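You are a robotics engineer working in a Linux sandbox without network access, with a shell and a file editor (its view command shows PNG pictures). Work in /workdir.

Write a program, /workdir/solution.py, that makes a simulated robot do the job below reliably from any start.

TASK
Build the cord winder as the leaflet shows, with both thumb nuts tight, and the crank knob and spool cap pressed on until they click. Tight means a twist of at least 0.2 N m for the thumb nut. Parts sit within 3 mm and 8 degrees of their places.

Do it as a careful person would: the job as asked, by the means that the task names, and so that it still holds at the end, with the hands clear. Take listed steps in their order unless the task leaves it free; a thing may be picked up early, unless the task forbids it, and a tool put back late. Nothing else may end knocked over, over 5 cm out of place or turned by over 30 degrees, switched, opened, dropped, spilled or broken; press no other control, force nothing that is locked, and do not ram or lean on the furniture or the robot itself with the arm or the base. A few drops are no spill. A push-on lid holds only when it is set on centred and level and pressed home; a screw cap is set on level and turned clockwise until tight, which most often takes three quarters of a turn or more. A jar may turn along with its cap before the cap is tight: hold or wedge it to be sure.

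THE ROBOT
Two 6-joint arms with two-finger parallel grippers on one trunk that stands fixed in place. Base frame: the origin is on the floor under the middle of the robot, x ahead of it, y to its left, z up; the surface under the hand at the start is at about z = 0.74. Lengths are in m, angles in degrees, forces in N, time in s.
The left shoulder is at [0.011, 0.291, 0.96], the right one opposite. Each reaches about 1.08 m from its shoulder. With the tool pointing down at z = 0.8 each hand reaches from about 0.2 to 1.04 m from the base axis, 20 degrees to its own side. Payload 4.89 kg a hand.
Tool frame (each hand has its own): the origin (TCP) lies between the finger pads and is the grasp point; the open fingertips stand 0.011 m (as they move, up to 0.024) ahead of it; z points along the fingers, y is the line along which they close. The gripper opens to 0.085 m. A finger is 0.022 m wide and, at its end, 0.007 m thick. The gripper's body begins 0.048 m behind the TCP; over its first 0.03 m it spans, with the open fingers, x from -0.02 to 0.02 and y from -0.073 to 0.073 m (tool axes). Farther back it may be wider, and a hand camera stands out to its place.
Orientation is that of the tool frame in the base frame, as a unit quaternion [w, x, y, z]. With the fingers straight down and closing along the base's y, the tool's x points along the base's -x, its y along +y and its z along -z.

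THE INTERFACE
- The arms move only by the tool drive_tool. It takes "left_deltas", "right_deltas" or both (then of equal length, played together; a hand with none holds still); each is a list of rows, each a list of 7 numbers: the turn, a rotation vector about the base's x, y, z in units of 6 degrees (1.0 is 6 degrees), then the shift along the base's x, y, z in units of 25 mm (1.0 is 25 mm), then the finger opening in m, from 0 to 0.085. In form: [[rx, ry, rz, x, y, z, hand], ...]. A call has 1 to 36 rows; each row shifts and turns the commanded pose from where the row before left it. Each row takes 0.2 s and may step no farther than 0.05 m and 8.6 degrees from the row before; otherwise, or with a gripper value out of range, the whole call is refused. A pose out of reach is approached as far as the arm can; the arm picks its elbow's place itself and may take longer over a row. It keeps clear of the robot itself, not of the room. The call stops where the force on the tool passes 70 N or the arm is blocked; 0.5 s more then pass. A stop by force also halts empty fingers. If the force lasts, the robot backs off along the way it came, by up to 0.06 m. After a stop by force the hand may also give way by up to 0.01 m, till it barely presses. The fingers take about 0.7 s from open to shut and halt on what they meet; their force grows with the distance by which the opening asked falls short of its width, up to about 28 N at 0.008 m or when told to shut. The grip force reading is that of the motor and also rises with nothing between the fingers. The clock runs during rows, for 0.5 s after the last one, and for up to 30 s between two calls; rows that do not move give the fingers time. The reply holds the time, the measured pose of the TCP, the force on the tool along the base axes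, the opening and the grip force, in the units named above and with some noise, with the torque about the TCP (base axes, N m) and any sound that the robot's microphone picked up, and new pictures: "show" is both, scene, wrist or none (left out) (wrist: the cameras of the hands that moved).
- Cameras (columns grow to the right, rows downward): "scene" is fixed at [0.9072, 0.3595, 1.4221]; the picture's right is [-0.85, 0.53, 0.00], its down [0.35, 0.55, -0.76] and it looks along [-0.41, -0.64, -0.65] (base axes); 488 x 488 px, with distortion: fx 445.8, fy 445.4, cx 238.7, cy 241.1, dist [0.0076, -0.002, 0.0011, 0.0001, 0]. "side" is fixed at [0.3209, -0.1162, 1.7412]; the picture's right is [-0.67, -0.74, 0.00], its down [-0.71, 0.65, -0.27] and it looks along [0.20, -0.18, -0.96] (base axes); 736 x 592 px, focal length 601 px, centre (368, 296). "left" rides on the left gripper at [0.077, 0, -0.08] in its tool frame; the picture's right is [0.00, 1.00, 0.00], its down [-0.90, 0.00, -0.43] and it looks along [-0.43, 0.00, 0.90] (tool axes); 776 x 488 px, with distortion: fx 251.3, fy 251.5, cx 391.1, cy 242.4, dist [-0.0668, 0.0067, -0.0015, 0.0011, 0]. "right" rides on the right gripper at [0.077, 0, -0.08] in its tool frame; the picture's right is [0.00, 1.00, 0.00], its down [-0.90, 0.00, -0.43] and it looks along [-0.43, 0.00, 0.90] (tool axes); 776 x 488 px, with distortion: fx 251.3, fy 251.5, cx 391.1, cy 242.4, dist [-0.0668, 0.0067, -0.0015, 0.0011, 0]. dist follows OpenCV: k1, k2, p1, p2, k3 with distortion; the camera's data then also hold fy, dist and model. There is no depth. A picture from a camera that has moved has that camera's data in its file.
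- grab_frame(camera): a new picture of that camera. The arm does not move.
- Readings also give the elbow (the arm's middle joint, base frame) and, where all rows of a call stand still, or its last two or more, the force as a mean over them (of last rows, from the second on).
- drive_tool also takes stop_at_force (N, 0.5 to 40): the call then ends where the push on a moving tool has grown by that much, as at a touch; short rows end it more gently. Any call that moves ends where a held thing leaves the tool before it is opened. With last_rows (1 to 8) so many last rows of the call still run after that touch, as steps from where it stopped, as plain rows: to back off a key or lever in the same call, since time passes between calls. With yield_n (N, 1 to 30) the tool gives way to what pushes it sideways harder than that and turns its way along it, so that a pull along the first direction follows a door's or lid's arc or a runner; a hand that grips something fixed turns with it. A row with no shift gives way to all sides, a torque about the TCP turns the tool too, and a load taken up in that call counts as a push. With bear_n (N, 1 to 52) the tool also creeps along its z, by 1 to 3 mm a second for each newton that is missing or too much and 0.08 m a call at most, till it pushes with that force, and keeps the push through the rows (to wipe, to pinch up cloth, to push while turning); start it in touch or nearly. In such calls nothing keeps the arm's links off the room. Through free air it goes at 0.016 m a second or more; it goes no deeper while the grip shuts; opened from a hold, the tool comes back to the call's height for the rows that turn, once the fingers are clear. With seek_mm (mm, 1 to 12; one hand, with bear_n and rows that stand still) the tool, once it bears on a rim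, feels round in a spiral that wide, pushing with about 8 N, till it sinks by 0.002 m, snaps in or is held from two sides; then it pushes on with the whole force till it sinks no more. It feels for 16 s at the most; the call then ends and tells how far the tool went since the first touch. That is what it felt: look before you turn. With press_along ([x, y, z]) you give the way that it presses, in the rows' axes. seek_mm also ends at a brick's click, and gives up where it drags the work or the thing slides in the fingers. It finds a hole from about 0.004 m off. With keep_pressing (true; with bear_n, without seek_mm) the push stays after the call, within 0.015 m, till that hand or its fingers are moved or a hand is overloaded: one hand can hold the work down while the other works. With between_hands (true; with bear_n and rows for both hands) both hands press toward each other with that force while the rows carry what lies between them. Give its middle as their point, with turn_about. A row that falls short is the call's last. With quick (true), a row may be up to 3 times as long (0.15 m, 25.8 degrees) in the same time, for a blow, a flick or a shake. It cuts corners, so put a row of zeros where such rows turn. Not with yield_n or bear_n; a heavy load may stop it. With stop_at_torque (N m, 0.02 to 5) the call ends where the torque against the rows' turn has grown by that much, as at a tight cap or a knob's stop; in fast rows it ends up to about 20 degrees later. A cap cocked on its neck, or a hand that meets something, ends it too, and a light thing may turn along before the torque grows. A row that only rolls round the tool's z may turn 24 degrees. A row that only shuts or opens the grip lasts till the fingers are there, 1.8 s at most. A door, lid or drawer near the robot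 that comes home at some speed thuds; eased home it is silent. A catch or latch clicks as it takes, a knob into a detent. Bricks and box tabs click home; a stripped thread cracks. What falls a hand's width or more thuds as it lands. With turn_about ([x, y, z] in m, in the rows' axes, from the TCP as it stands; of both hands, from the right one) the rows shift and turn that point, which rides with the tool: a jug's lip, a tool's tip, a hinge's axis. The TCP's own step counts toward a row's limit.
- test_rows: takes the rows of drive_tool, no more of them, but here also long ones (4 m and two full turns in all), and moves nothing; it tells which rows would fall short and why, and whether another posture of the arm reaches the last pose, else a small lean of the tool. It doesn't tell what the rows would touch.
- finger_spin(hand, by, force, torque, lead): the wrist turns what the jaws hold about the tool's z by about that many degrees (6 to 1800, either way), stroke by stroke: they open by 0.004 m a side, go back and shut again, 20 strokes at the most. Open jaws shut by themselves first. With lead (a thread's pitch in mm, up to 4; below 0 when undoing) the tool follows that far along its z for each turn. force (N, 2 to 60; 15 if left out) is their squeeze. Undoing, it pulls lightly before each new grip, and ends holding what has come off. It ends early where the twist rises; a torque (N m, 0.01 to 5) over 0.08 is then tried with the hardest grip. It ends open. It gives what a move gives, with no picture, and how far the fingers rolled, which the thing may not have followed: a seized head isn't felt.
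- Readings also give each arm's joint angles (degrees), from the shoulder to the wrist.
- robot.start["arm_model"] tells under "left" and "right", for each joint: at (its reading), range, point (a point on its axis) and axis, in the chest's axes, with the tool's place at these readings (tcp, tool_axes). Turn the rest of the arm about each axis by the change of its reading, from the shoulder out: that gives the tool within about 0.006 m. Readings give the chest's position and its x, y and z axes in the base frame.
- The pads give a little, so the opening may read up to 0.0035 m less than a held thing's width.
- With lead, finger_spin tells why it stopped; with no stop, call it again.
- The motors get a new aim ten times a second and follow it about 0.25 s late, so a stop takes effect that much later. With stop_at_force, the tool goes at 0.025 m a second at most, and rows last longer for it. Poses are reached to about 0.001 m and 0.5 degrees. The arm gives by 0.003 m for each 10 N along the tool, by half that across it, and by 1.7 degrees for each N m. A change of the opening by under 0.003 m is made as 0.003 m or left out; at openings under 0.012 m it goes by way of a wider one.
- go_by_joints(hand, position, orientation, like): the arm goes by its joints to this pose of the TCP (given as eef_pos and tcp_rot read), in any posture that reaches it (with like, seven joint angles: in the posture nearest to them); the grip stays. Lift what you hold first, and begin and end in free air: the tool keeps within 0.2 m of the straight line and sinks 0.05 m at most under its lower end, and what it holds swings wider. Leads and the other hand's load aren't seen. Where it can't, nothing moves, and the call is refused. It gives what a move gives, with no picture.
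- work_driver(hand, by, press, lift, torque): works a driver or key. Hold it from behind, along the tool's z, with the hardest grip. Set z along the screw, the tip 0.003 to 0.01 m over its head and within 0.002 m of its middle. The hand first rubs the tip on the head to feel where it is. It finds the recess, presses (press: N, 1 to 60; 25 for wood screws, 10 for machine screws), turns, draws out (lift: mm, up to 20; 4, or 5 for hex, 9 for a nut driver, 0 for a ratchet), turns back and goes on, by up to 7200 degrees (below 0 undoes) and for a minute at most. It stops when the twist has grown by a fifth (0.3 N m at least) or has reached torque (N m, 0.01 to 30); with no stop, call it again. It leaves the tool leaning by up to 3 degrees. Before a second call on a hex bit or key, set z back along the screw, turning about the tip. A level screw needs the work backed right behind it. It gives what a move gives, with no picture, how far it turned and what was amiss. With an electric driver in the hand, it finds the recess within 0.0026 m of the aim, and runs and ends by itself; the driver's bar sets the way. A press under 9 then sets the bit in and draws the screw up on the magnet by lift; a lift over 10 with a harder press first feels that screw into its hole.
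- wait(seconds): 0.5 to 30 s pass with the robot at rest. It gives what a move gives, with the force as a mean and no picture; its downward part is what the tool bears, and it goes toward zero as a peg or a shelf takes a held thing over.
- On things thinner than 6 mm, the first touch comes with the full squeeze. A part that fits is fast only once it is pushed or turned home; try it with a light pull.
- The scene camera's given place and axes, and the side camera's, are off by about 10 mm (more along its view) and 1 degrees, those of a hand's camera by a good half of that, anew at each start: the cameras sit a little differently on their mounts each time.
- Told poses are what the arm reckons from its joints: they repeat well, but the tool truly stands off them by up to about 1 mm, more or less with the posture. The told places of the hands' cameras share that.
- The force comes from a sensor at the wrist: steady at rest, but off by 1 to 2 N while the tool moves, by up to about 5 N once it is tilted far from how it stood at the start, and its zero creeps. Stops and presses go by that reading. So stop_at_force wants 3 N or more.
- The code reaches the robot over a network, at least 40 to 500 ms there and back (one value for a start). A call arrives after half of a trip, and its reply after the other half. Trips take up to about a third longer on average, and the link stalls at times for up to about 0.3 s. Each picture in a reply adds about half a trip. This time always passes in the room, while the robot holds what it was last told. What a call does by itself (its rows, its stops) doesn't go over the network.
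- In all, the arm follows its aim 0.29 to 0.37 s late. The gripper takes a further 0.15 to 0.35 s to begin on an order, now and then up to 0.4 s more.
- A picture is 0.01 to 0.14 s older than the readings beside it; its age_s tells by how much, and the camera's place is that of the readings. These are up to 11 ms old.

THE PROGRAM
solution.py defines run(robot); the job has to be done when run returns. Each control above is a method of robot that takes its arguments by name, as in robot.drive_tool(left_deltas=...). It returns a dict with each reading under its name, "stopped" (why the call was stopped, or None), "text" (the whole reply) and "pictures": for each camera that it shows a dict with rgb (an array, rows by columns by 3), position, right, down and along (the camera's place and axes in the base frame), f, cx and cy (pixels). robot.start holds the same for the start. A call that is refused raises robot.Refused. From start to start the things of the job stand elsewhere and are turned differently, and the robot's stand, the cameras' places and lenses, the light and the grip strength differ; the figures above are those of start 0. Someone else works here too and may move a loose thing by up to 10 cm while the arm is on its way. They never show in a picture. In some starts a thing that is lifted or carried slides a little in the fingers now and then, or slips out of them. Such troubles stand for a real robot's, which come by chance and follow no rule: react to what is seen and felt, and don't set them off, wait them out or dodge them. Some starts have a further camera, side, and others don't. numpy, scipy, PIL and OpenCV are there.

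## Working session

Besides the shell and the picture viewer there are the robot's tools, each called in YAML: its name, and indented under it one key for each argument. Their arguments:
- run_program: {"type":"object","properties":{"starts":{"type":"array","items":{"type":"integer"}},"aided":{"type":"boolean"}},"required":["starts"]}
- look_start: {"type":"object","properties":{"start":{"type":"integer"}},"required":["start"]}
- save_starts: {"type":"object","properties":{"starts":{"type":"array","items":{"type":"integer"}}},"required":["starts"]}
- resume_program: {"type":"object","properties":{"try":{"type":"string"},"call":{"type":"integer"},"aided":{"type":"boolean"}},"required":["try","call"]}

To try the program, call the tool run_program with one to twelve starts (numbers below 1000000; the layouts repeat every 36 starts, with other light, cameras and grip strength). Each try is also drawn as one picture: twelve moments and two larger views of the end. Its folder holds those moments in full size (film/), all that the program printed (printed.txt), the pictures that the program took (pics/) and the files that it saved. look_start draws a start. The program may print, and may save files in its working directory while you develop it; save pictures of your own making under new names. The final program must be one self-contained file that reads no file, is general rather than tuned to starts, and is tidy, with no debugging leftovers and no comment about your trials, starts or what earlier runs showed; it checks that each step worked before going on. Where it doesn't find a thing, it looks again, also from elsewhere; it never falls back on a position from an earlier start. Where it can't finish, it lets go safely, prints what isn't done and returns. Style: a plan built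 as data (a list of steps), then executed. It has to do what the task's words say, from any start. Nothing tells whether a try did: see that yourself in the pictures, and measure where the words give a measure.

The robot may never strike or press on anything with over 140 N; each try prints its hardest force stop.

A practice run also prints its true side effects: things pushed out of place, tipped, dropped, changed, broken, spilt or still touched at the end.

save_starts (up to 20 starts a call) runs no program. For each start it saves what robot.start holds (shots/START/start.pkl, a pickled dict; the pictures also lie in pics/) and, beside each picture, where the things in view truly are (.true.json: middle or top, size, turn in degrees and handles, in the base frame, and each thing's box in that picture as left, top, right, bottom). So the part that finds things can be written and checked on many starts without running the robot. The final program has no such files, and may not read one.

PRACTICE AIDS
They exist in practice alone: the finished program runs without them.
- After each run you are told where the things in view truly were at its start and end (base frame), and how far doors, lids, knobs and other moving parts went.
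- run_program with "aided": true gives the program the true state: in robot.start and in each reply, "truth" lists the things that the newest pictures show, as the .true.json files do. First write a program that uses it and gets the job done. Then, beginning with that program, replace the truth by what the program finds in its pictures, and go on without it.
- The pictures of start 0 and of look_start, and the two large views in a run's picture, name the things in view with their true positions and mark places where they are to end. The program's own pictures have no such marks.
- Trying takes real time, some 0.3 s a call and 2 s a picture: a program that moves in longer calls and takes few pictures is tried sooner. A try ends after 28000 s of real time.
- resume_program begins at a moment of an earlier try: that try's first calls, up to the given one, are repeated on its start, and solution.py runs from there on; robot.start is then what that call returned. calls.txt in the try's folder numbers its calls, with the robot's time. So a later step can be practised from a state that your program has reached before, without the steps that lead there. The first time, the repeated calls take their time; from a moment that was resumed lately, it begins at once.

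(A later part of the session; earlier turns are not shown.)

```bash
cd /workdir && cat src/d_*.py src/e_*.py
```

```text
# ---------------------------------------------------------------- the arms

FINGERS_DOWN = np.diag([-1.0, 1, -1])
WIDE_OPEN = 0.085
STRIDE, LADEN_STRIDE, SWING, MOST_ROWS = 0.045, 0.016, 8.3, 36


def tool_pose(place, yaw, lean=(0, 0, 0)):
    """The tool pointing down, turned by yaw (0: camera towards the robot), then leant by a rotation vector."""
    return pose(place, axes=Rotation.from_rotvec(lean, degrees=True).as_matrix() @ pose(yaw=yaw)[:3, :3] @ FINGERS_DOWN)


def yaw_and_lean(tool):
    upright = pose(axes=tool[:3, :3] @ FINGERS_DOWN)
    lean = unit(np.cross(UP, upright[:3, 2])) * lean_of(upright)
    return yaw_of(nudged(upright, np.r_[0, 0, 0, -np.radians(lean)])), lean


class Hand:
    """One arm: its readings, the pose it was last told to take, and what it holds."""

    def __init__(self, robot, name):
        self.robot, self.name, self.reply = robot, name, robot.start
        self.side = 1 if name == "left" else -1
        self.pivot = np.array([0.06, 0.42 * self.side, 0.96])
        self.mount = Mount()
        self.opening = WIDE_OPEN
        self.aim, self.free_moves = self.frame, 1
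        self.load, self.hold, self.grasp, self.likeness = None, None, None, 0
        self.clicked = False

    def read(self, key):
        return np.array(self.reply[f"{self.name}_{key}"], float)

    @property
    def frame(self):
        w, x, y, z = self.read("tcp_rot")
        return pose(self.read("eef_pos"), axes=Rotation.from_quat([x, y, z, w]).as_matrix())

    def azimuth(self, tool):
        """The heading of the plane in which the arm folds when the tool is at this pose."""
        wrist = apply(tool, (0, 0, -0.242)) - self.pivot
        offset = np.arcsin(min(1.0, 0.1333 / np.hypot(*wrist[:2])))
        return np.degrees(np.arctan2(wrist[1], wrist[0]) + self.side * offset)

    def fold(self, tool):
        """How much farther the arm could stretch from this pose, and points along its wrist and forearm."""
        azimuth, wrist = self.azimuth(tool), apply(tool, (0, 0, -0.242))
        ahead, across = heading(azimuth), heading(azimuth + 90)
        joint = wrist + 0.0997 * unit(np.cross(across, tool[:3, 2]))
        reach = np.array([(joint - self.pivot) @ ahead, joint[2] - self.pivot[2]])
        span = np.linalg.norm(reach)
        rise = np.arctan2(*reach[::-1]) + np.arccos(np.clip((span ** 2 + 0.425 ** 2 - 0.392 ** 2) / (0.85 * span), -1, 1))
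        elbow = self.pivot + 0.425 * (np.cos(rise) * ahead + np.sin(rise) * UP)
        forearm = np.linspace(self.pivot + reach[0] * ahead + reach[1] * UP, elbow, 7)
        return 0.817 - span, np.vstack([wrist, joint, (joint + forearm[0]) / 2, forearm])

    def reaches(self, tool, spare=2 * MM):
        return spare < self.fold(tool)[0] < 0.61

    def roll(self, tool):
        """The wrist's roll at this pose, from the middle of its range."""
        return wrap(yaw_and_lean(tool)[0] - self.azimuth(tool))

    def between(self, start, end, stride=STRIDE, swing=SWING):
        """Evenly spaced poses after start up to end, along which the wrist stays inside its range."""
        ends = np.array([np.r_[tool[:3, 3], self.azimuth(tool) + self.roll(tool), yaw_and_lean(tool)[1]]
                         for tool in (start, end)])
        way = ends[1] - ends[0]
        count = int(np.ceil(max(np.linalg.norm(way[:3]) / stride, np.linalg.norm(way[3:]) / swing, 1)))
        return [tool_pose(at[:3], at[3], at[4:]) for at in np.linspace(*ends, count + 1)[1:]]

    def take(self, reply, free=False):
        """Notes a reply. After a touch the aim is where the tool got; in free air it is the mean of such readings."""
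        self.reply = reply
        self.clicked |= bool(re.search("heard:.*(snap|click)", reply["text"]))
        self.free_moves = self.free_moves + 1 if free else 1
        frame = self.frame
        miss = np.r_[frame[:3, 3] - self.aim[:3, 3], cv2.Rodrigues(frame[:3, :3] @ self.aim[:3, :3].T)[0].ravel()]
        self.aim = nudged(self.aim, miss / (min(self.free_moves, 4) if np.abs(miss[:3]).max() < 1.5 * MM else 1))
        if self.load:
            self.load.frame = frame @ self.hold
        return reply

    def drive(self, frames, **options):
        """Takes the tool through these poses, a row each, and tells why it stopped short, if it did."""
        for first in range(0, len(frames), MOST_ROWS):
            rows = []
            for frame in frames[first:first + MOST_ROWS]:
                turn = Rotation.from_matrix(frame[:3, :3] @ self.aim[:3, :3].T).as_rotvec(degrees=True)
                rows.append([*map(float, np.r_[turn / 6, (frame[:3, 3] - self.aim[:3, 3]) / 0.025, self.opening])])
                self.aim = frame
            last = first + MOST_ROWS >= len(frames)
            given = {key: value for key, value in options.items() if last or key != "show"}
            reply = self.robot.drive_tool(**{f"{self.name}_deltas": rows}, **given)
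            touched = reply["stopped"] or "bear_n" in options or "yield_n" in options
            if last or touched:
                self.take(reply, free=not touched)
            if reply["stopped"]:
                return reply["stopped"]
        return None

    def go(self, *waypoints, stride=None, swing=SWING, rest=1, **options):
        frames, stride = [self.aim], stride or (LADEN_STRIDE if self.load else STRIDE)
        for waypoint in waypoints:
            frames += self.between(frames[-1], waypoint, stride, swing)
        return self.drive(frames[1:] + frames[-1:] * rest, **options)

    def settle(self, tool):
        """Goes to a pose near by, and once more if it came off it."""
        self.go(tool)
        if np.linalg.norm((self.frame - tool)[:3, 3]) > 0.8 * MM:
            self.go(tool)

    def feel_down(self, depth, force=4, stride=2 * MM):
        """Goes straight down until it meets something, and tells whether it did."""
        return bool(self.go(raised(self.aim, -depth), stride=stride, stop_at_force=force))

    def roll_by(self, *strokes, **options):
        """Rolls the upright tool briskly; each stroke is a turn and the opening kept during it."""
        rows = []
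        for turn, opening in strokes:
            count = max(1, int(np.ceil(abs(turn) / 23)))
            rows += [[0, 0, float(turn) / count / 6, 0, 0, 0, opening]] * count
            self.aim, self.opening = nudged(self.aim, np.radians([0, 0, 0, 0, 0, turn])), opening
        reply = self.robot.drive_tool(**{f"{self.name}_deltas": rows}, **options)
        return self.take(reply, free=not reply["stopped"])["stopped"]

    def set_fingers(self, opening, **options):
        self.opening = min(opening, WIDE_OPEN)
        self.drive([self.aim] * 2, **options)

    def view(self):
        return View(self.reply["pictures"][self.name], self.mount, float(self.read("width")))

    def look(self, *waypoints):
        """Goes by the waypoints, if any, and takes a picture once the arm is at rest."""
        if self.go(*waypoints, rest=2, show="wrist"):
            self.go(rest=2, show="wrist")
        return self.view()


# ---------------------------------------------------------------- grasps and free space

CLUTTER_HEIGHT = 0.085
FINGER_ROOM, RELEASE_ROOM = 24 * MM, 10 * MM
LEANS = (-40, -30, -20, -10, 0, 10, 20, 30, 40, 45, 50)


class Grip(NamedTuple):
    """Where the pads may bear on a part: the width between them, and a stretch of an axis (all in mm)."""
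    width: float
    low: float
    high: float
    turns: tuple = range(0, 360, 10)    # the tool's turns about the axis
    axis: np.ndarray = pose()           # the frame, in the part's own, whose z is that axis


# A part is built in with its first grip; the others serve to move it or to stand it up.
GRIPS = {
    "base": [Grip(17.6, 15, 27, axis=pose((x * MM, 0, 0))) for x in STUDS],
    "large gear": [Grip(17.6, 11.8, 22.5), Grip(55.2, 1.8, 10)],
    "spindle gear": [Grip(16, 11.8, 22.5), Grip(27.2, 1.8, 10)],
    "idler gear": [Grip(43.2, 1.8, 10, range(9, 360, 18))],
    "bridge": [Grip(31.7, 1.8, 10, (0, 180)), Grip(10, -14, 14, (0, 180), nudged(pose(), (0, 0, 5 * MM, np.pi / 2, 0, 0)))],
    "thumb nut": [Grip(25.4, 3, 14)],
    "crank": [Grip(23.8, 2, 14, (0, 180)), Grip(56.8, 2, 14, (90, 270), pose((16.5 * MM, 0, 0)))],
    "crank knob": [Grip(18.6, 7, 24)],
    "spool": [Grip(45.8, 1.2, 3), Grip(45.8, 37.1, 40.2)],
    "spool cap": [Grip(23.7, 3, 11.8)],
    "cord guide": [Grip(23.9, 5, 22, (0, 180)), Grip(18, 5, 22, (90, 270))],
}


class Grasp(NamedTuple):
    """The tool's pose in a part's frame and the width between the pads. Only a grasp with no drawback is for building."""
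    tool: np.ndarray
    width: float
    drawback: float = 0
    room: float = FINGER_ROOM

    @property
    def opening(self):
        return min(self.width + self.room, WIDE_OPEN)


def upright_grasps(kind):
    grip = GRIPS[kind][0]
    place = (grip.low * MM + fingertip(grip.width * MM)) * UP
    return [Grasp(tool_pose(place, turn), grip.width * MM) for turn in grip.turns]


def way_up(axis):
    """The way up, in the tool's frame, that comes nearest to a held part's axis and keeps the gripper off the table."""
    lean = np.clip(np.arctan2(axis[0], abs(axis[1]) - axis[2]), *np.radians((LEANS[0], LEANS[-1])))
    side = np.clip(axis[1], -0.6, 0.6)
    return np.array([np.sin(lean), side / np.sqrt(1 - side ** 2), -np.cos(lean)]) * np.sqrt(1 - side ** 2)


def pinch(part, grip, axes):
    """The grasp with these tool axes that holds a part best as it lies and lets it be stood up best, or None."""
    tips = np.array([(x, 0, z) for x in np.arange(-10, 11, 2.5) for z in (0, 2, 4, 6, 9, 12)]) * MM
    line = apply(part.frame @ grip.axis, np.linspace(grip.low, grip.high, 12)[:, None] * MM * UP)
    middle, half, axis = line.mean(0), grip.width / 2 * MM, part.frame[:3, 2] @ axes
    line, body = ((points - middle) @ axes for points in (line, apply(part.frame, part.shape.skin)))

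    def clearance(up):
        return tips @ up - np.abs(up[:2]) @ (11 * MM, half + 18 * MM) - (body @ up).min() - 1.5 * MM

    def between_pads(points, across, along):
        offsets = points - tips[:, None]
        return (np.abs(offsets[..., 0]) < across * MM) & (offsets[..., 2] < along * MM)

    near = body[(np.abs(body[:, 0]) < 30 * MM) & (np.abs(body[:, 1]) < half + 30 * MM)]
    blocked = (between_pads(near[np.abs(near[:, 1]) > half + 1.2 * MM], 12.5, 1.2).any(1)
               | (near[:, 2].min() - tips[:, 2] < -68 * MM) | (clearance(axes[2]) < 0))
    covered = between_pads(line, 9, -1.5).mean(1) * max(1, (grip.high - grip.low) / 7)
    up = way_up(axis)
    costs = (12 * np.maximum(0, 1 - covered) + np.maximum(0, -clearance(up)) / (2 * MM)
             + (np.abs(tips[:, 0]) - np.minimum(tips[:, 2], 6 * MM)) / (10 * MM) + np.where(blocked | (covered < 0.3), np.inf, 0))
    if costs.min() == np.inf:
        return None
    lean, lean_after, left_over = np.degrees(np.arccos(np.clip((-axes[2, 2], -up[2], up @ axis), -1, 1)))
    tool = pose(middle, axes=axes) @ pose(tips[costs.argmin()] - fingertip(2 * half) * UP)
    return Grasp(inverse(part.frame) @ tool, 2 * half, 10 + costs.min() + (lean + lean_after) / 12 + left_over / 3)


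def pinches(part):
    """The grasps of a part as it lies, with the tool leaning about the line along which it closes."""
    for grip in GRIPS[part.kind]:
        for turn in grip.turns:
            closing = (part.frame @ grip.axis)[:3, :3] @ heading(turn + 90)
            down = unit(closing[2] * closing - UP)
            for lean in LEANS if abs(closing[2]) < 0.6 else ():
                leaning = Rotation.from_euler("y", lean, degrees=True).as_matrix()
                grasp = pinch(part, grip, np.c_[np.cross(closing, down), closing, down] @ leaning)
                if grasp:
                    yield grasp


class Terrain:
    """The height of all that stands on the table; what is not known by name counts as high as a carton."""

    def __init__(self, things, clutter):
        known = np.full(WORK_AREA.counts * 2, TABLE, np.float32)
        for thing in things:
            points = apply(thing.frame, thing.shape.skin)
            np.maximum.at(known, WORK_AREA.cells(points, 2), np.float32(points[:, 2]))
        self.heights = {False: known,
                        True: np.maximum(known, np.float32(TABLE + CLUTTER_HEIGHT * clutter.repeat(2, 0).repeat(2, 1)))}
        self.grown = functools.cache(self.grown)

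    def grown(self, margin, wary):
        size = 2 * round(2 * margin / CELL) + 1
        form = cv2.MORPH_ELLIPSE if size < 30 else cv2.MORPH_RECT
        return cv2.dilate(self.heights[wary], cv2.getStructuringElement(form, (size, size)))

    def room(self, points, margin, wary=True):
        """How far each point lies above what stands within the margin of it."""
        return points[:, 2] - self.grown(margin, wary)[WORK_AREA.cells(points, 2)]

    def crowding(self, points, margins=(4 * MM, 10 * MM, 16 * MM, 24 * MM)):
        """Grows with the number of points that come near something."""
        cells = WORK_AREA.cells(points, 2)
        return sum(np.log1p((points[:, 2] < self.grown(margin, True)[cells]).sum()) * weight
                   for margin, weight in zip(margins, (3, 1.5, 0.7, 0.3)))

    def hazard(self, hand, tool, opening, headroom=0.1):
        """A measure of the risk in bringing the tool straight down to this pose; infinite if it cannot be done."""
        slack, arm = hand.fold(tool)
        roll = abs(hand.roll(tool))
        if roll > 164 or not hand.reaches(tool, 6 * MM) or not hand.reaches(raised(tool, headroom)):
            return np.inf
        points = apply(tool, gripper(round(opening / MM)).skin[::2])
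        if self.room(points, 2 * MM, False).min() < 0 or self.room(arm, 50 * MM, False).min() < 55 * MM:
            return np.inf
        return (self.crowding(points) + 5 * (self.room(arm, 60 * MM).min() < 70 * MM)
                + max(0, 25 - slack / MM) / 6 + (roll / 150) ** 2)

    def route(self, hand, goal):
        """The waypoints of the lowest safe way to the goal: up, across over all that stands between, and down."""
        body = gripper(round(hand.opening / MM)).skin[::3]
        if hand.load:
            body = np.vstack([body, apply(hand.hold, hand.load.shape.skin)])
        clearance = 15 * MM if hand.load else 40 * MM
        start, routes = hand.aim, []
        straight = [start] + hand.between(start, goal, 20 * MM)
        for inward in (0, 0.06, 0.12, 0.2) if len(straight) > 4 else (0,):
            via = pose((-inward, 0, 0)) @ straight[len(straight) // 2]
            first = [start] + hand.between(start, via, 20 * MM)
            steps = first + hand.between(via, goal, 20 * MM)
            rooms = [min(self.room(apply(tool, body), 20 * MM).min(),
                         self.room(hand.fold(tool)[1], 60 * MM).min() - 55 * MM) for tool in steps]
            heights = [tool[2, 3] + max(0, clearance - room) for tool, room in zip(steps, rooms)]
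            hull = ConvexHull([*enumerate(heights), (0, 0), (len(steps) - 1, 0)])
            peaks = sorted(index for index in hull.vertices if index < len(steps))
            heights = np.interp(range(len(steps)), peaks, np.take(heights, peaks))
            steps = [raised(tool, height - tool[2, 3]) for tool, height in zip(steps, heights)]
            cost = heights.max() + 0.3 * inward + np.mean([not hand.reaches(tool) for tool in steps])
            routes.append((cost, [steps[index] for index in sorted({*peaks, len(first) - 1})] + [goal]))
        return min(routes, key=lambda route: route[0])[1]
```

```bash
cd /workdir && cat src/f_*.py
```

```text
# ---------------------------------------------------------------- knowing, fetching and setting down

LOOKOUTS = {
    "left": [(0.52, 0.06, -35, 0), (0.78, 0.08, 0, 8), (0.74, 0.22, 45, 0)],
    "right": [(0.52, -0.58, 0, 0), (0.72, -0.68, -45, 0), (0.86, -0.52, 0, 8), (0.84, -0.22, 0, 8),
              (0.70, -0.12, 60, 0), (0.52, -0.24, 0, 0), (0.69, -0.36, 0, 0)],
}
LOOKOUT_HEIGHT = 1.05
STOCK = ["leaflet", "base", "bridge", "large gear", "idler gear", "spool", "spindle gear", "crank", "spool cap",
         "crank knob", "cord guide", "thumb nut", "thumb nut"]
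CONVINCING, PLAUSIBLE = 0.42, 0.25


class Setback(Exception):
    """Something went wrong that another attempt may mend."""


def cheapest(options):
    """The option whose first entry is the least."""
    return min(options, key=lambda option: option[0], default=(np.inf,))


class Bench:
    """The two hands and what they know of the table."""

    def __init__(self, robot):
        self.left, self.right = Hand(robot, "left"), Hand(robot, "right")
        self.things, self.built = [], []
        self.clutter = np.zeros(WORK_AREA.counts, bool)

    def named(self, kind):
        return next((thing for thing in self.things if thing.kind == kind), None)

    def besides(self, *parts):
        return [thing for thing in self.things if thing not in parts]

    def terrain(self, *without):
        return Terrain(self.besides(self.left.load, self.right.load, *without), self.clutter)

    def park(self, hand):
        place = np.array([0.36, 0.52 * hand.side, LOOKOUT_HEIGHT])
        if np.linalg.norm(hand.aim[:3, 3] - place) > 0.02:
            hand.go(*self.terrain().route(hand, tool_pose(place, 0)))

    def travel(self, hand, goal):
        """Takes the hand to the goal over all that stands in the way, and returns the picture from there."""
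        self.park(self.left if hand is self.right else self.right)
        for _ in range(2):
            view = hand.look(*self.terrain().route(hand, goal))
            self.check_hold(hand)
            if np.linalg.norm((view.tool - goal)[:3, 3]) < 6 * MM:
                return view
        raise Setback(f"the {hand.name} hand did not get where it was sent")

    def check_hold(self, hand):
        if hand.load and hand.read("width") < hand.grasp.width - 5 * MM:
            part, hand.load = hand.load, None
            part.frame, part.known = part.settled().frame, LOST
            if hand.read("width") > 3 * MM:
                hand.feel_down(hand.aim[2, 3] - TABLE)
                hand.set_fingers(hand.grasp.opening)
            raise Setback(f"the {part.kind} slipped from the fingers")

    def overview(self):
        views = []
        for hand, other in ((self.left, self.right), (self.right, self.left)):
            self.park(other)
            hand.go(raised(hand.aim, LOOKOUT_HEIGHT - hand.aim[2, 3]))
            hand.opening = WIDE_OPEN
            views += [hand.look(tool_pose((x, y, LOOKOUT_HEIGHT), yaw, -pitch * heading(yaw + 90)))
                      for x, y, yaw, pitch in LOOKOUTS[hand.name]]
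        return views

    def take_stock(self, views, kinds):
        """Finds those of these things that are not yet known."""
        for number, kind in enumerate(kinds):
            if sum(thing.kind == kind for thing in self.things) <= kinds[:number].count(kind):
                thing = find(kind, views, self.things)
                self.things += [thing] if thing else []

    def survey(self):
        """Looks over the whole table; before building begins, it learns from what it finds how the cameras sit."""
        views = self.overview()
        if not self.built:
            for kinds, reaches in ((["base"], (12, 8, 5, 3)), (STOCK[:6], (10, 7, 4, 2.5)), (STOCK, (5, 3, 2, 1.5))):
                self.things = []
                self.take_stock(views, kinds)
                calibrate(self.besides(self.named("leaflet")), views, reaches)
            self.things = []
        self.take_stock(views, STOCK)
        self.clutter = clutter_map(views, self.things)

    def viewpoint(self, hand, spot, roll, height, back):
        """A safe pose from which to look at a spot: the tool stands back from it, and this high at the least."""
        terrain, azimuth, options = self.terrain(), hand.azimuth(tool_pose(spot, 0)), []
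        for inward in np.arange(-0.1, 0.4, 0.02):
            place = np.r_[spot[:2], TABLE + height] - back * heading(azimuth + roll) - inward * heading(azimuth)
            tool = tool_pose(place, azimuth + roll)
            lift = max(0, 25 * MM - terrain.room(apply(tool, gripper(85).skin[::3]), 20 * MM).min(),
                       80 * MM - terrain.room(hand.fold(tool)[1], 60 * MM).min())
            in_reach = hand.reaches(raised(tool, lift)) and hand.reaches(raised(tool, lift + 0.04))
            options.append((abs(inward) + lift + (not in_reach), raised(tool, lift)))
        return cheapest(options)[1]

    def look_round(self, spot, height=0.23, back=0.0, hand=None):
        """Pictures of a spot from three sides."""
        right, left = (np.hypot(*(spot - each.pivot)[:2]) for each in (self.right, self.left))
        hand = hand or (self.right if right < max(0.9, left) else self.left)
        hand.opening = WIDE_OPEN
        rolls = np.array([110, 0, -110]) * (1 if hand.roll(hand.aim) > 0 else -1)
        return [self.travel(hand, self.viewpoint(hand, spot, roll, height, back)) for roll in rolls]

    def examine(self, part, spot):
        """Takes close pictures of a spot, fits the part to them however it lies, and tells how well it fits."""
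        part.frame, others = pose((*spot[:2], TABLE)), self.besides(part)
        views = self.look_round(spot, 0.045 + part.shape.radius, 0.04)
        spot, *_ = lumps(part.kind, views, others, WORK_AREA.distances(spot) < 0.03, 1) + [spot]
        part.frame = find_anyhow(part.kind, views, spot, others).frame
        return agreement(part, views, others)

    def hunt(self, part):
        """Finds a lost part: round the place where it was last known, and failing that all over the table."""
        last, sightings = part.centre, []
        favour = (1 - 0.8 * ndimage.binary_dilation(self.clutter, iterations=2)) / (1 + 25 * WORK_AREA.distances(last) ** 2)
        for look in (lambda: self.look_round(last), self.overview):
            for spot in lumps(part.kind, look(), self.besides(part), favour, 4):
                favour = favour * (WORK_AREA.distances(spot) > 0.025)
                sightings.append((-self.examine(part, spot), part.frame))
                if -sightings[-1][0] > CONVINCING:
                    part.known = CLOSELY
                    return
        if -cheapest(sightings)[0] > PLAUSIBLE + 0.05:
            part.frame, part.known = cheapest(sightings)[1], CLOSELY
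        else:
            self.things.remove(part)
            raise Setback(f"the {part.kind} is not to be found")

    def loose(self, kind):
        """The loose part of this kind to take next: one that is lost or has fallen, or else the nearest."""
        if not any(thing.kind == kind for thing in self.besides(*self.built)):
            self.survey()
        part = min((thing for thing in self.besides(*self.built) if thing.kind == kind), default=None,
                   key=lambda thing: (thing.stands(), np.linalg.norm(thing.middle - self.right.pivot)))
        if part is None:
            raise Setback(f"no {kind} is to be seen")
        if part.known == LOST:
            self.hunt(part)
        return part

    def recognise(self, part, view):
        """Fits a part to a close picture, and finds it lost if it is not there."""
        rough = part.known == ROUGHLY
        if rough:
            try_out(part, spun(part.frame, ROUGH_TURNS.get(part.kind, [0])), [view], self.things, ON_TABLE, WIDE)
            find_turn(part, [view], self.things)
        frames = [pose((x * MM, y * MM, 0)) @ part.frame for x in (0, -1.5, 1.5) for y in (0, -1.5, 1.5)]
        try_out(part, frames, [view], self.things)
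        there = agreement(part, [view], self.things) > (CONVINCING if rough else PLAUSIBLE)
        part.known = CLOSELY if there else LOST
        if not there:
            raise Setback(f"the {part.kind} is not where it was")

    def choose_grasp(self, part, onward):
        """The safest hand and grasp; onward rates what is to follow an upright grasp by the right hand."""
        terrain, surroundings = self.terrain(), self.terrain(part)

        def rated(hand, grasp, later=0):
            tool = part.frame @ grasp.tool
            cost = terrain.hazard(hand, tool, grasp.opening) + abs(hand.roll(tool) - hand.roll(hand.aim)) / 120
            if cost < np.inf and grasp.drawback and surroundings.hazard(hand, tool, grasp.width) == np.inf:
                cost = np.inf
            return cost + grasp.drawback + later, hand, grasp

        options = []
        if onward and part.stands():
            later = np.minimum([onward(grasp) for grasp in upright_grasps(part.kind)], 100)
            options = [rated(self.right, *each) for each in zip(upright_grasps(part.kind), later - later.min())]
        for room, fair in ((FINGER_ROOM, 12), (RELEASE_ROOM, 45)):
            if cheapest(options)[0] > fair:
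                options += [rated(hand, grasp._replace(room=room, drawback=grasp.drawback + 2 * (hand is self.left)))
                            for grasp in pinches(part) for hand in (self.right, self.left)]
        if cheapest(options)[0] == np.inf:
            part.known = LOST
            raise Setback(f"no hand can get at the {part.kind}")
        return cheapest(options)[1:]

    def pick_up(self, kind, onward=None):
        """Takes a loose part of this kind in one of the hands, and returns that hand."""
        part = self.loose(kind)
        for height in (0.1, 0.05):
            hand, grasp = self.choose_grasp(part, onward)
            hand.opening = grasp.opening
            self.recognise(part, self.travel(hand, raised(part.frame @ grasp.tool, height)))
        self.close_on(hand, part, grasp)
        return hand

    def close_on(self, hand, part, grasp):
        """Lowers the open fingers round a part, shuts them, and finds how it sits between them."""
        tool = part.frame @ grasp.tool
        hand.go(raised(tool, 0.045), tool, stride=4 * MM, stop_at_force=6)
        if hand.frame[2, 3] < tool[2, 3] + 2.5 * MM:
            hand.set_fingers(0, show="wrist")
        if abs(hand.read("width") - grasp.width) > 2.5 * MM:
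            hand.set_fingers(grasp.opening)
            part.known = LOST
            raise Setback(f"the fingers did not close on the {part.kind} as they should")
        view = hand.view()
        closing = unit(view.tool[:3, 1] * (1, 1, 0))
        centred, across = pose(closing * ((view.tool - tool)[:3, 3] @ closing)) @ part.frame, np.cross(closing, UP)
        hand.likeness = try_out(part, shifted(centred, across, (0, -1.2, 1.2, -2.4, 2.4)), [view], self.things)
        if hand.likeness < PLAUSIBLE:
            hand.likeness = try_out(part, shifted(centred, across, np.arange(-9, 9.1, 1.5)), [view], self.things)
        hand.load, hand.hold, hand.grasp = part, inverse(view.tool) @ part.frame, grasp

    def review_hold(self, hand, view):
        """Fits the part in the fingers to a picture, and tells whether it sits there as it did."""
        part, slides = hand.load, [length for length in np.arange(-10, 10.1, 0.5) if abs(length) > 1.9]
        slid = Thing(part.kind, view.tool @ hand.hold)
        likeness = try_out(part, [slid.frame], [view], self.things)
        has_slid = try_out(slid, shifted(slid.frame, view.tool[:3, 2], slides), [view], self.besides(part),
                           reaches=()) > 1.25 * likeness + 0.05
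        hand.hold = inverse(view.tool) @ (slid if has_slid else part).frame
        return not has_slid and likeness > 0.45 * hand.likeness

    def let_go(self, hand):
        hand.load = None
        hand.set_fingers(hand.grasp.width + RELEASE_ROOM)

    def resting_pose(self, hand, place, yaw):
        """The tool's pose with the held part on this place of the table, and as upright as it can be stood."""
        tool = tool_pose(place, yaw) @ nudged(pose(), np.r_[0, 0, 0, turn_between(way_up(hand.hold[:3, 2]), -UP)])
        part = Thing(hand.load.kind, tool @ hand.hold)
        lowest = min(apply(part.frame, part.shape.corners)[:, 2].min(),
                     apply(tool, gripper(round(hand.grasp.width / MM)).corners)[:, 2].min() - 1.5 * MM)
        return pose(place - (*part.centre[:2], lowest)) @ tool

    def set_down(self, hand):
        """Sets the held part down, as upright as may be, on a free spot where the right hand can take it again."""
        part, terrain = hand.load, self.terrain()
        rim = np.vstack([ring(radius, 2 * MM, sides=30) for radius in (0.01, 0.035, 0.06)])
        places = [np.array([x, y, TABLE]) for x in np.arange(0.47, 0.86, 0.03) for y in np.arange(-0.65, 0.1, 0.03)]
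        spots = sorted(((10 * np.linalg.norm(place - part.middle) + terrain.crowding(place + rim), place) for place in places
                        if 0.45 < np.hypot(*(place - self.right.pivot)[:2]) < 0.84), key=lambda spot: spot[0])
        options = []
        for cost, place in spots:
            for yaw in range(0, 360, 20):
                tool = self.resting_pose(hand, place, yaw)
                skin = apply(raised(tool, MM) @ hand.hold, part.shape.skin[::4])
                options.append((cost + terrain.hazard(hand, tool, hand.grasp.opening) + 10 * terrain.crowding(skin)
                                + abs(hand.roll(tool) - hand.roll(hand.aim)) / 60, place, yaw))
            if cheapest(options)[0] < cost + 4:
                break
        _, place, yaw = cheapest(options)
        self.review_hold(hand, self.travel(hand, raised(self.resting_pose(hand, place, yaw), 0.02)))
        hand.go(raised(self.resting_pose(hand, place, yaw), 0.012))
        self.put_down(hand)

    def put_down(self, hand):
        """Lowers the held part until it or a finger touches, and lets it go."""
        part = hand.load
        hand.feel_down(apply(part.frame, part.shape.corners)[:, 2].min() - TABLE + 0.012, 3)
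        self.check_hold(hand)
        self.let_go(hand)
        hand.set_fingers(hand.grasp.opening)
        upright = lean_of(part.frame) < 15 and abs(apply(part.frame, part.shape.corners)[:, 2].min() - TABLE) < 3 * MM
        part.frame, part.known = part.settled().frame, ROUGHLY if upright else LOST

    def fetch(self, kind, onward):
        """Gets a part upright into the right hand, standing it up or bringing it nearer first if need be."""
        for _ in range(5):
            hand = self.pick_up(kind, onward)
            if not hand.grasp.drawback:
                return hand.load
            self.set_down(hand)
        raise Setback(f"the {kind} cannot be taken upright")

    def clear_hands(self):
        """Lets go safely of what is held, and lifts the hands off the work."""
        for hand in (self.left, self.right):
            for release in (self.set_down, self.put_down):
                with contextlib.suppress(Setback):
                    if hand.load:
                        release(hand)
            if hand.aim[2, 3] < 0.88:
                hand.go(raised(hand.aim, 0.88 - hand.aim[2, 3]))
```

```bash
cd /workdir && cat src/g_*.py
```

```text
# ---------------------------------------------------------------- building

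TIGHT_TWIST = 0.33
THREAD_TURN = 2190
GEARING = {"crank": 1, "large gear": 1, "idler gear": -26 / 20, "spindle gear": 26 / 12, "spool": 26 / 12}
ATTEMPTS = 5


class Step(NamedTuple):
    """One step of the leaflet. Lengths are in mm, turns in degrees."""
    action: str
    kind: str
    on: str = "base"        # the part in whose frame the seat is given
    seat: tuple = (0, 0, 0)
    turn: float = 0         # the part's turn on its seat
    period: float = 10      # turned by this much, it fits just as well
    entry: float = 0        # how far above its seat it first meets what it goes on
    catch: float = 0        # how far above its seat it rests until it is pressed or screwed home
    twist: float = 0        # how far to twist it to and fro if it hangs
    facing: float = None    # the heading on the base to which the crank is then turned


class Builder(Bench):
    """Carries out the steps."""

    def move_winder(self, frame):
        """Notes a new pose of the base; what is built on it goes along."""
        shift = frame @ inverse(self.named("base").frame)
        for part in self.built:
            part.frame = shift @ part.frame

    def look_at_winder(self, view):
        """Fits the base to a picture, and looks for it round about if it is not there."""
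        others = [thing for thing in self.things if thing.kind != "base"]
        base = Thing("base", self.named("base").frame)
        fit(base, [view], spread((3, 3, 0), (0, 0, 2)), blockers=others)
        if agreement(base, [view], others) > 0.25:
            return self.move_winder(base.frame)
        self.clear_hands()
        views, others = self.look_round(self.right, base.middle), [thing for thing in others if thing not in self.built]
        found = find("base", views, Patch(base.middle, 0.3), others)
        if found:
            self.move_winder(found.frame)
        raise Setback("the base is not where it was")

    def study_base(self, step):
        """Finds the base and takes close pictures of it, which settle how the right camera sits."""
        base = self.loose("base")
        views = self.look_round(self.right, base.middle, 0.13)
        turn_to_fit(base, views, (0, 180), self.things)
        calibrate([base], views, (4, 2.5, 1.5, 1.5))
        if agreement(base, views, self.things) < CONVINCING:
            self.things.remove(base)
            raise Setback("the base is not where it seemed to be")
        self.built.append(base)

    def seats(self, step):
        """The poses in which the step's part sits right."""
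        frames = [self.named(step.on).frame @ pose(np.multiply(step.seat, MM), step.turn + turn)
                  for turn in np.arange(0, 360, step.period)]
        if step.kind == "crank":
            return [min(frames, key=lambda frame: frame[:3, 0] @ self.named("base").frame[:3, 0])]
        return frames

    def rater(self, step, width):
        """A function that rates a pose of the tool at the step's seat by its yaw."""
        terrain, seat = self.terrain(), self.seats(step)[0]
        place = seat[:3, 3] + (GRIPS[step.kind][0].tips * MM + fingertip(width)) * UP
        rate = functools.cache(lambda yaw: terrain.hazard(self.right, tool_pose(place, yaw), width + RELEASE_ROOM,
                                                          step.entry * MM + 0.04))
        return lambda tool: rate(5 * round(yaw_and_lean(tool)[0] / 5))

    def bring_over(self, step, best_seat=None):
        """Fetches the step's part and holds it just above its seat."""
        hand, rate = self.right, self.rater(step, GRIPS[step.kind][0].width * MM)
        part = self.fetch(step.kind, lambda grasp: min(rate(seat @ grasp.tool) for seat in self.seats(step)))
        best_seat = best_seat or (lambda tool: rate(tool) + abs(hand.roll(tool) - hand.roll(hand.aim)) / 120)

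        def target():
            return min((seat @ inverse(hand.hold) for seat in self.seats(step)), key=best_seat)

        view = self.travel(hand, raised(target(), (step.entry + 30) * MM))
        self.look_at_winder(view)
        self.review_hold(hand, view)
        if step.on != "base":
            parent = self.named(step.on)
            if step.period == 60:
                turn_to_fit(parent, [view], np.arange(-30, 30, 3), self.things)
            fit(parent, [view], spread((0, 0, 0), (0, 0, 5)), (3, 2, 1.5), self.things)
        view = hand.look(raised(target(), (step.entry + 7) * MM))
        self.check_hold(hand)
        self.look_at_winder(view)
        self.review_hold(hand, view)
        hand.settle(raised(target(), (step.entry + 4) * MM))
        return part

    def height_over_seat(self, step, part):
        return (part.frame - self.seats(step)[0])[2, 3]

    def wiggle(self, radius, twist):
        """Bears lightly on the held part while leading it round a small circle and twisting it to and fro."""
        hand = self.right
        middle, angles = hand.load.frame[:3, 3], np.linspace(0, 2 * np.pi, 17)[1:]
        circle = [pose(middle + radius * heading(np.degrees(2 * angle)) * min(1, 2.5 * np.sin(angle / 2)),
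                       twist * np.sin(angle)) @ pose(-middle) @ hand.aim for angle in angles]
        hand.go(*circle, bear_n=4)

    def lower(self, step):
        """Lets the held part down until it rests on its seat or its catch."""
        hand, hangs = self.right, 0
        part, hand.clicked = hand.load, False
        while hangs < 4:
            touched = hand.feel_down(self.height_over_seat(step, part) + (5 - step.catch) * MM)
            self.check_hold(hand)
            before = self.height_over_seat(step, part)
            if before < (step.catch + 3) * MM:
                if not touched and not step.catch:
                    raise Setback(f"the {part.kind} met no seat")
                hand.go(rest=3, bear_n=4)
                return
            self.wiggle((0.5 + 0.6 * hangs) * MM, step.twist * min(1, (hangs + 1) / 3))
            hangs += self.height_over_seat(step, part) > before - 1.5 * MM
        raise Setback(f"the {part.kind} does not go down")

    def confirm(self, step, part):
        """Lifts the hand off and checks in a picture that the part sits in its place."""
        hand = self.right
        hand.go(raised(hand.aim, 0.02))
        hand.opening = 0.06
        view = hand.look(raised(hand.aim, 0.05))
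        self.look_at_winder(view)
        seat = min(self.seats(step), key=lambda frame: abs(yaw_of(inverse(frame) @ part.frame)))
        part.frame = seat
        fit(part, [view], spread((0, 0, 3), (0, 0, 5)), blockers=self.things)
        off, sure = self.height_over_seat(step, part), agreement(part, [view], self.things)
        part.frame = raised(part.frame, -off)
        if abs(off) > 3 * MM or sure < 0.3:
            raise Setback(f"the {part.kind} does not sit in its place")
        self.built.append(part)

    def put_on(self, step):
        part = self.bring_over(step)
        self.lower(step)
        if step.facing is not None:
            self.swing(part.frame, step.facing)
        self.let_go(self.right)
        self.confirm(step, part)

    def press_on(self, step):
        hand, part = self.right, self.bring_over(step)
        self.lower(step)
        if not hand.clicked:
            hand.feel_down(self.height_over_seat(step, part) + 8 * MM, 28, 1.5 * MM)
        self.let_go(hand)
        if not hand.clicked:
            top = apply(self.seats(step)[0], part.shape.corners[:, 2].max() * UP) + fingertip(0) * UP
            above = raised(tool_pose(top, yaw_and_lean(hand.aim)[0]), (step.entry + 6) * MM)
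            hand.go(raised(hand.aim, above[2, 3] - hand.aim[2, 3]))
            hand.set_fingers(0)
            hand.settle(above)
            hand.feel_down((step.entry + 18) * MM, 36, 1.5 * MM)
        if not hand.clicked:
            raise Setback(f"the {part.kind} did not click")
        self.confirm(step, part)

    def free_arc(self, step):
        """The yaws at which the longest clockwise stroke of the fingers round a nut begins and ends."""
        hand, terrain, width = self.right, self.terrain(), GRIPS[step.kind][0].width * MM
        place = self.seats(step)[0][:3, 3] + (3 * MM + fingertip(width)) * UP
        yaws = hand.azimuth(tool_pose(place, 0)) + np.arange(160, -161, -4)
        skin = gripper(round((width + 13 * MM) / MM)).skin
        runs, _ = ndimage.label([terrain.room(apply(tool_pose(place, yaw), skin), 6 * MM, False).min() > 0
                                 for yaw in yaws])
        if not runs.any():
            raise Setback("there is no room to turn the nut")
        free = yaws[runs == np.bincount(runs[runs > 0]).argmax()]
        return free[0], free[-1]

    def screw_on(self, step):
        hand, (first, last) = self.right, self.free_arc(step)
        nut = self.bring_over(step, lambda tool: abs(wrap(yaw_and_lean(tool)[0] - first + 5)))
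        self.lower(step)
        axis, turned = nut.frame[:3, 3], min(first - last - 10, 120)
        hand.drive([pose(axis, -turn) @ pose(-axis) @ hand.aim for turn in np.linspace(0, turned, 16)[1:]], bear_n=4)
        self.let_go(hand)
        width = hand.grasp.width
        loose, snug = width + 7 * MM, width - 4 * MM

        def stand_at(yaw):
            hand.opening = width + RELEASE_ROOM
            place = self.seats(step)[0][:3, 3] + (3 * MM + fingertip(width)) * UP
            self.look_at_winder(hand.look(tool_pose(place, yaw)))
            hand.settle(tool_pose(self.seats(step)[0][:3, 3] + (3 * MM + fingertip(width)) * UP, yaw))

        stand_at(first)
        hand.roll_by((0, snug))
        while not hand.roll_by((last - first, snug), stop_at_torque=0.09):
            turned += first - last
            if turned > THREAD_TURN + 700:
                raise Setback("the nut does not run down")
            hand.roll_by((0, loose), (first - last, loose), (0, snug))
        hand.set_fingers(width + RELEASE_ROOM)
        for _ in range(6):
            stand_at(first)
            reply = hand.take(hand.robot.finger_spin(hand=hand.name, by=float(min(80, first - last)), force=40,
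                                                     torque=TIGHT_TWIST, lead=1.0))
            hand.opening = float(hand.read("width"))
            if "torque asked" in (reply["stopped"] or ""):
                return self.confirm(step, nut)
        raise Setback("the nut does not get tight")

    def arc_to(self, crank, facing):
        """The turns about its axle that bring the crank from this pose to a heading on the base."""
        whole = wrap(facing - yaw_of(inverse(self.named("base").frame) @ crank))
        return [pose(crank[:3, 3], turn) @ pose(-crank[:3, 3]) for turn in np.linspace(0, whole, 2 + int(abs(whole) / 3))]

    def swing(self, crank, facing):
        """Leads the crank round to a heading on the base; the gears turn with it."""
        hand, arc = self.right, self.arc_to(crank, facing)
        hand.go(*(turn @ hand.aim for turn in arc[1:]), stop_at_force=12)
        for part in self.built:
            part.frame = part.frame @ pose(yaw=yaw_of(arc[-1]) * GEARING.get(part.kind, 0))

    def find_crank(self, view):
        """Fits the crank and its knob to a picture, and returns the crank's heading on the base."""
        crank, knob = self.named("crank"), self.named("crank knob")
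        self.look_at_winder(view)
        seat, others = pose((CRANK_ARM * MM, 0, 12.5 * MM)), [thing for thing in self.things if thing is not knob]
        knob.frame = max((crank.frame @ pose(yaw=turn) @ seat for turn in range(-40, 41, 2)),
                         key=lambda frame: agreement(Thing(knob.kind, frame), [view], others))
        fit(knob, [view], spread((3, 3, 0)), blockers=others)
        x, y, _ = knob.middle - crank.frame[:3, 3]
        crank.frame = pose(crank.frame[:3, 3], np.degrees(np.arctan2(y, x)))
        return yaw_of(inverse(self.named("base").frame) @ crank.frame)

    def turn_crank(self, step):
        """Takes the crank by its knob and turns it to where the leaflet shows it."""
        hand, crank, knob = self.right, self.named("crank"), self.named("crank knob")
        terrain = Terrain([thing for thing in self.things if thing not in (crank, knob)], self.clutter)
        arc = self.arc_to(crank.frame, step.facing)
        grasp = min(grasps(knob.kind, (0,)), key=lambda grasp: sum(
            terrain.hazard(hand, turn @ knob.frame @ grasp.tool, grasp.width + RELEASE_ROOM, 0.05) for turn in arc[::4]))
        hand.opening = grasp.width + RELEASE_ROOM
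        self.find_crank(self.travel(hand, raised(knob.frame @ grasp.tool, 0.06)))
        if not self.reach_round(hand, knob, grasp):
            raise Setback("the fingers did not get round the knob")
        self.close_on(hand, knob, grasp)
        self.swing(crank.frame, step.facing)
        self.let_go(hand)
        if abs(wrap(self.find_crank(hand.look(raised(hand.aim, 0.06))) - step.facing)) > 6:
            raise Setback("the crank does not stand as the leaflet shows it")

    def clear_hands(self):
        """Sets down what is held and lifts the hands off the work."""
        for hand in (self.left, self.right):
            if hand.load:
                self.set_down(hand)
            if hand.aim[2, 3] < 0.88:
                hand.go(raised(hand.aim, 0.88 - hand.aim[2, 3]))

    def carry_out(self, step):
        """Tries a step until it is done, and tells whether it is."""
        for _ in range(ATTEMPTS):
            try:
                self.clear_hands()
                getattr(self, step.action)(step)
                return True
            except Setback as setback:
                print(f"{step.kind}: {setback}")
        return False


PLAN = [
    Step("study_base", "base"),
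    Step("put_on", "large gear", seat=(-47, 0, 15.5), turn=60, period=180, entry=19),
    Step("put_on", "spindle gear", seat=(32.1, 0, 15.5), turn=10, period=60, entry=19),
    Step("put_on", "idler gear", seat=(-0.4, 0, 15.5), turn=3, period=18, entry=11.5, twist=9),
    Step("put_on", "bridge", seat=(-17, 0, 27), period=360, entry=64, twist=1.5),
    Step("screw_on", "thumb nut", seat=(STUDS[0], 0, 37), entry=12, catch=6),
    Step("screw_on", "thumb nut", seat=(STUDS[1], 0, 37), entry=12, catch=6),
    Step("put_on", "crank", "large gear", (0, 0, 23.2), period=60, entry=13.5, twist=25, facing=180),
    Step("press_on", "crank knob", "crank", (CRANK_ARM, 0, 14.1), entry=16, catch=14.2),
    Step("put_on", "spool", "spindle gear", (0, 0, 23.2), period=60, entry=52.5, twist=25),
    Step("press_on", "spool cap", "spindle gear", (0, 0, 64.3), entry=11.3, catch=9.5),
    Step("put_on", "cord guide", seat=(TAB, 0, 13.6), period=180, entry=16.5, twist=5),
    Step("turn_crank", "crank", facing=120),
]


def run(robot):
    builder = Builder(robot)
    builder.survey()
    for number, step in enumerate(PLAN):
        if not builder.carry_out(step):
            print("Not done:", ", ".join(f"{left.action} {left.kind}" for left in PLAN[number:]))
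            break
    else:
        print("The cord winder is built.")
    builder.clear_hands()
    for hand in (builder.left, builder.right):
        builder.park(hand)
```

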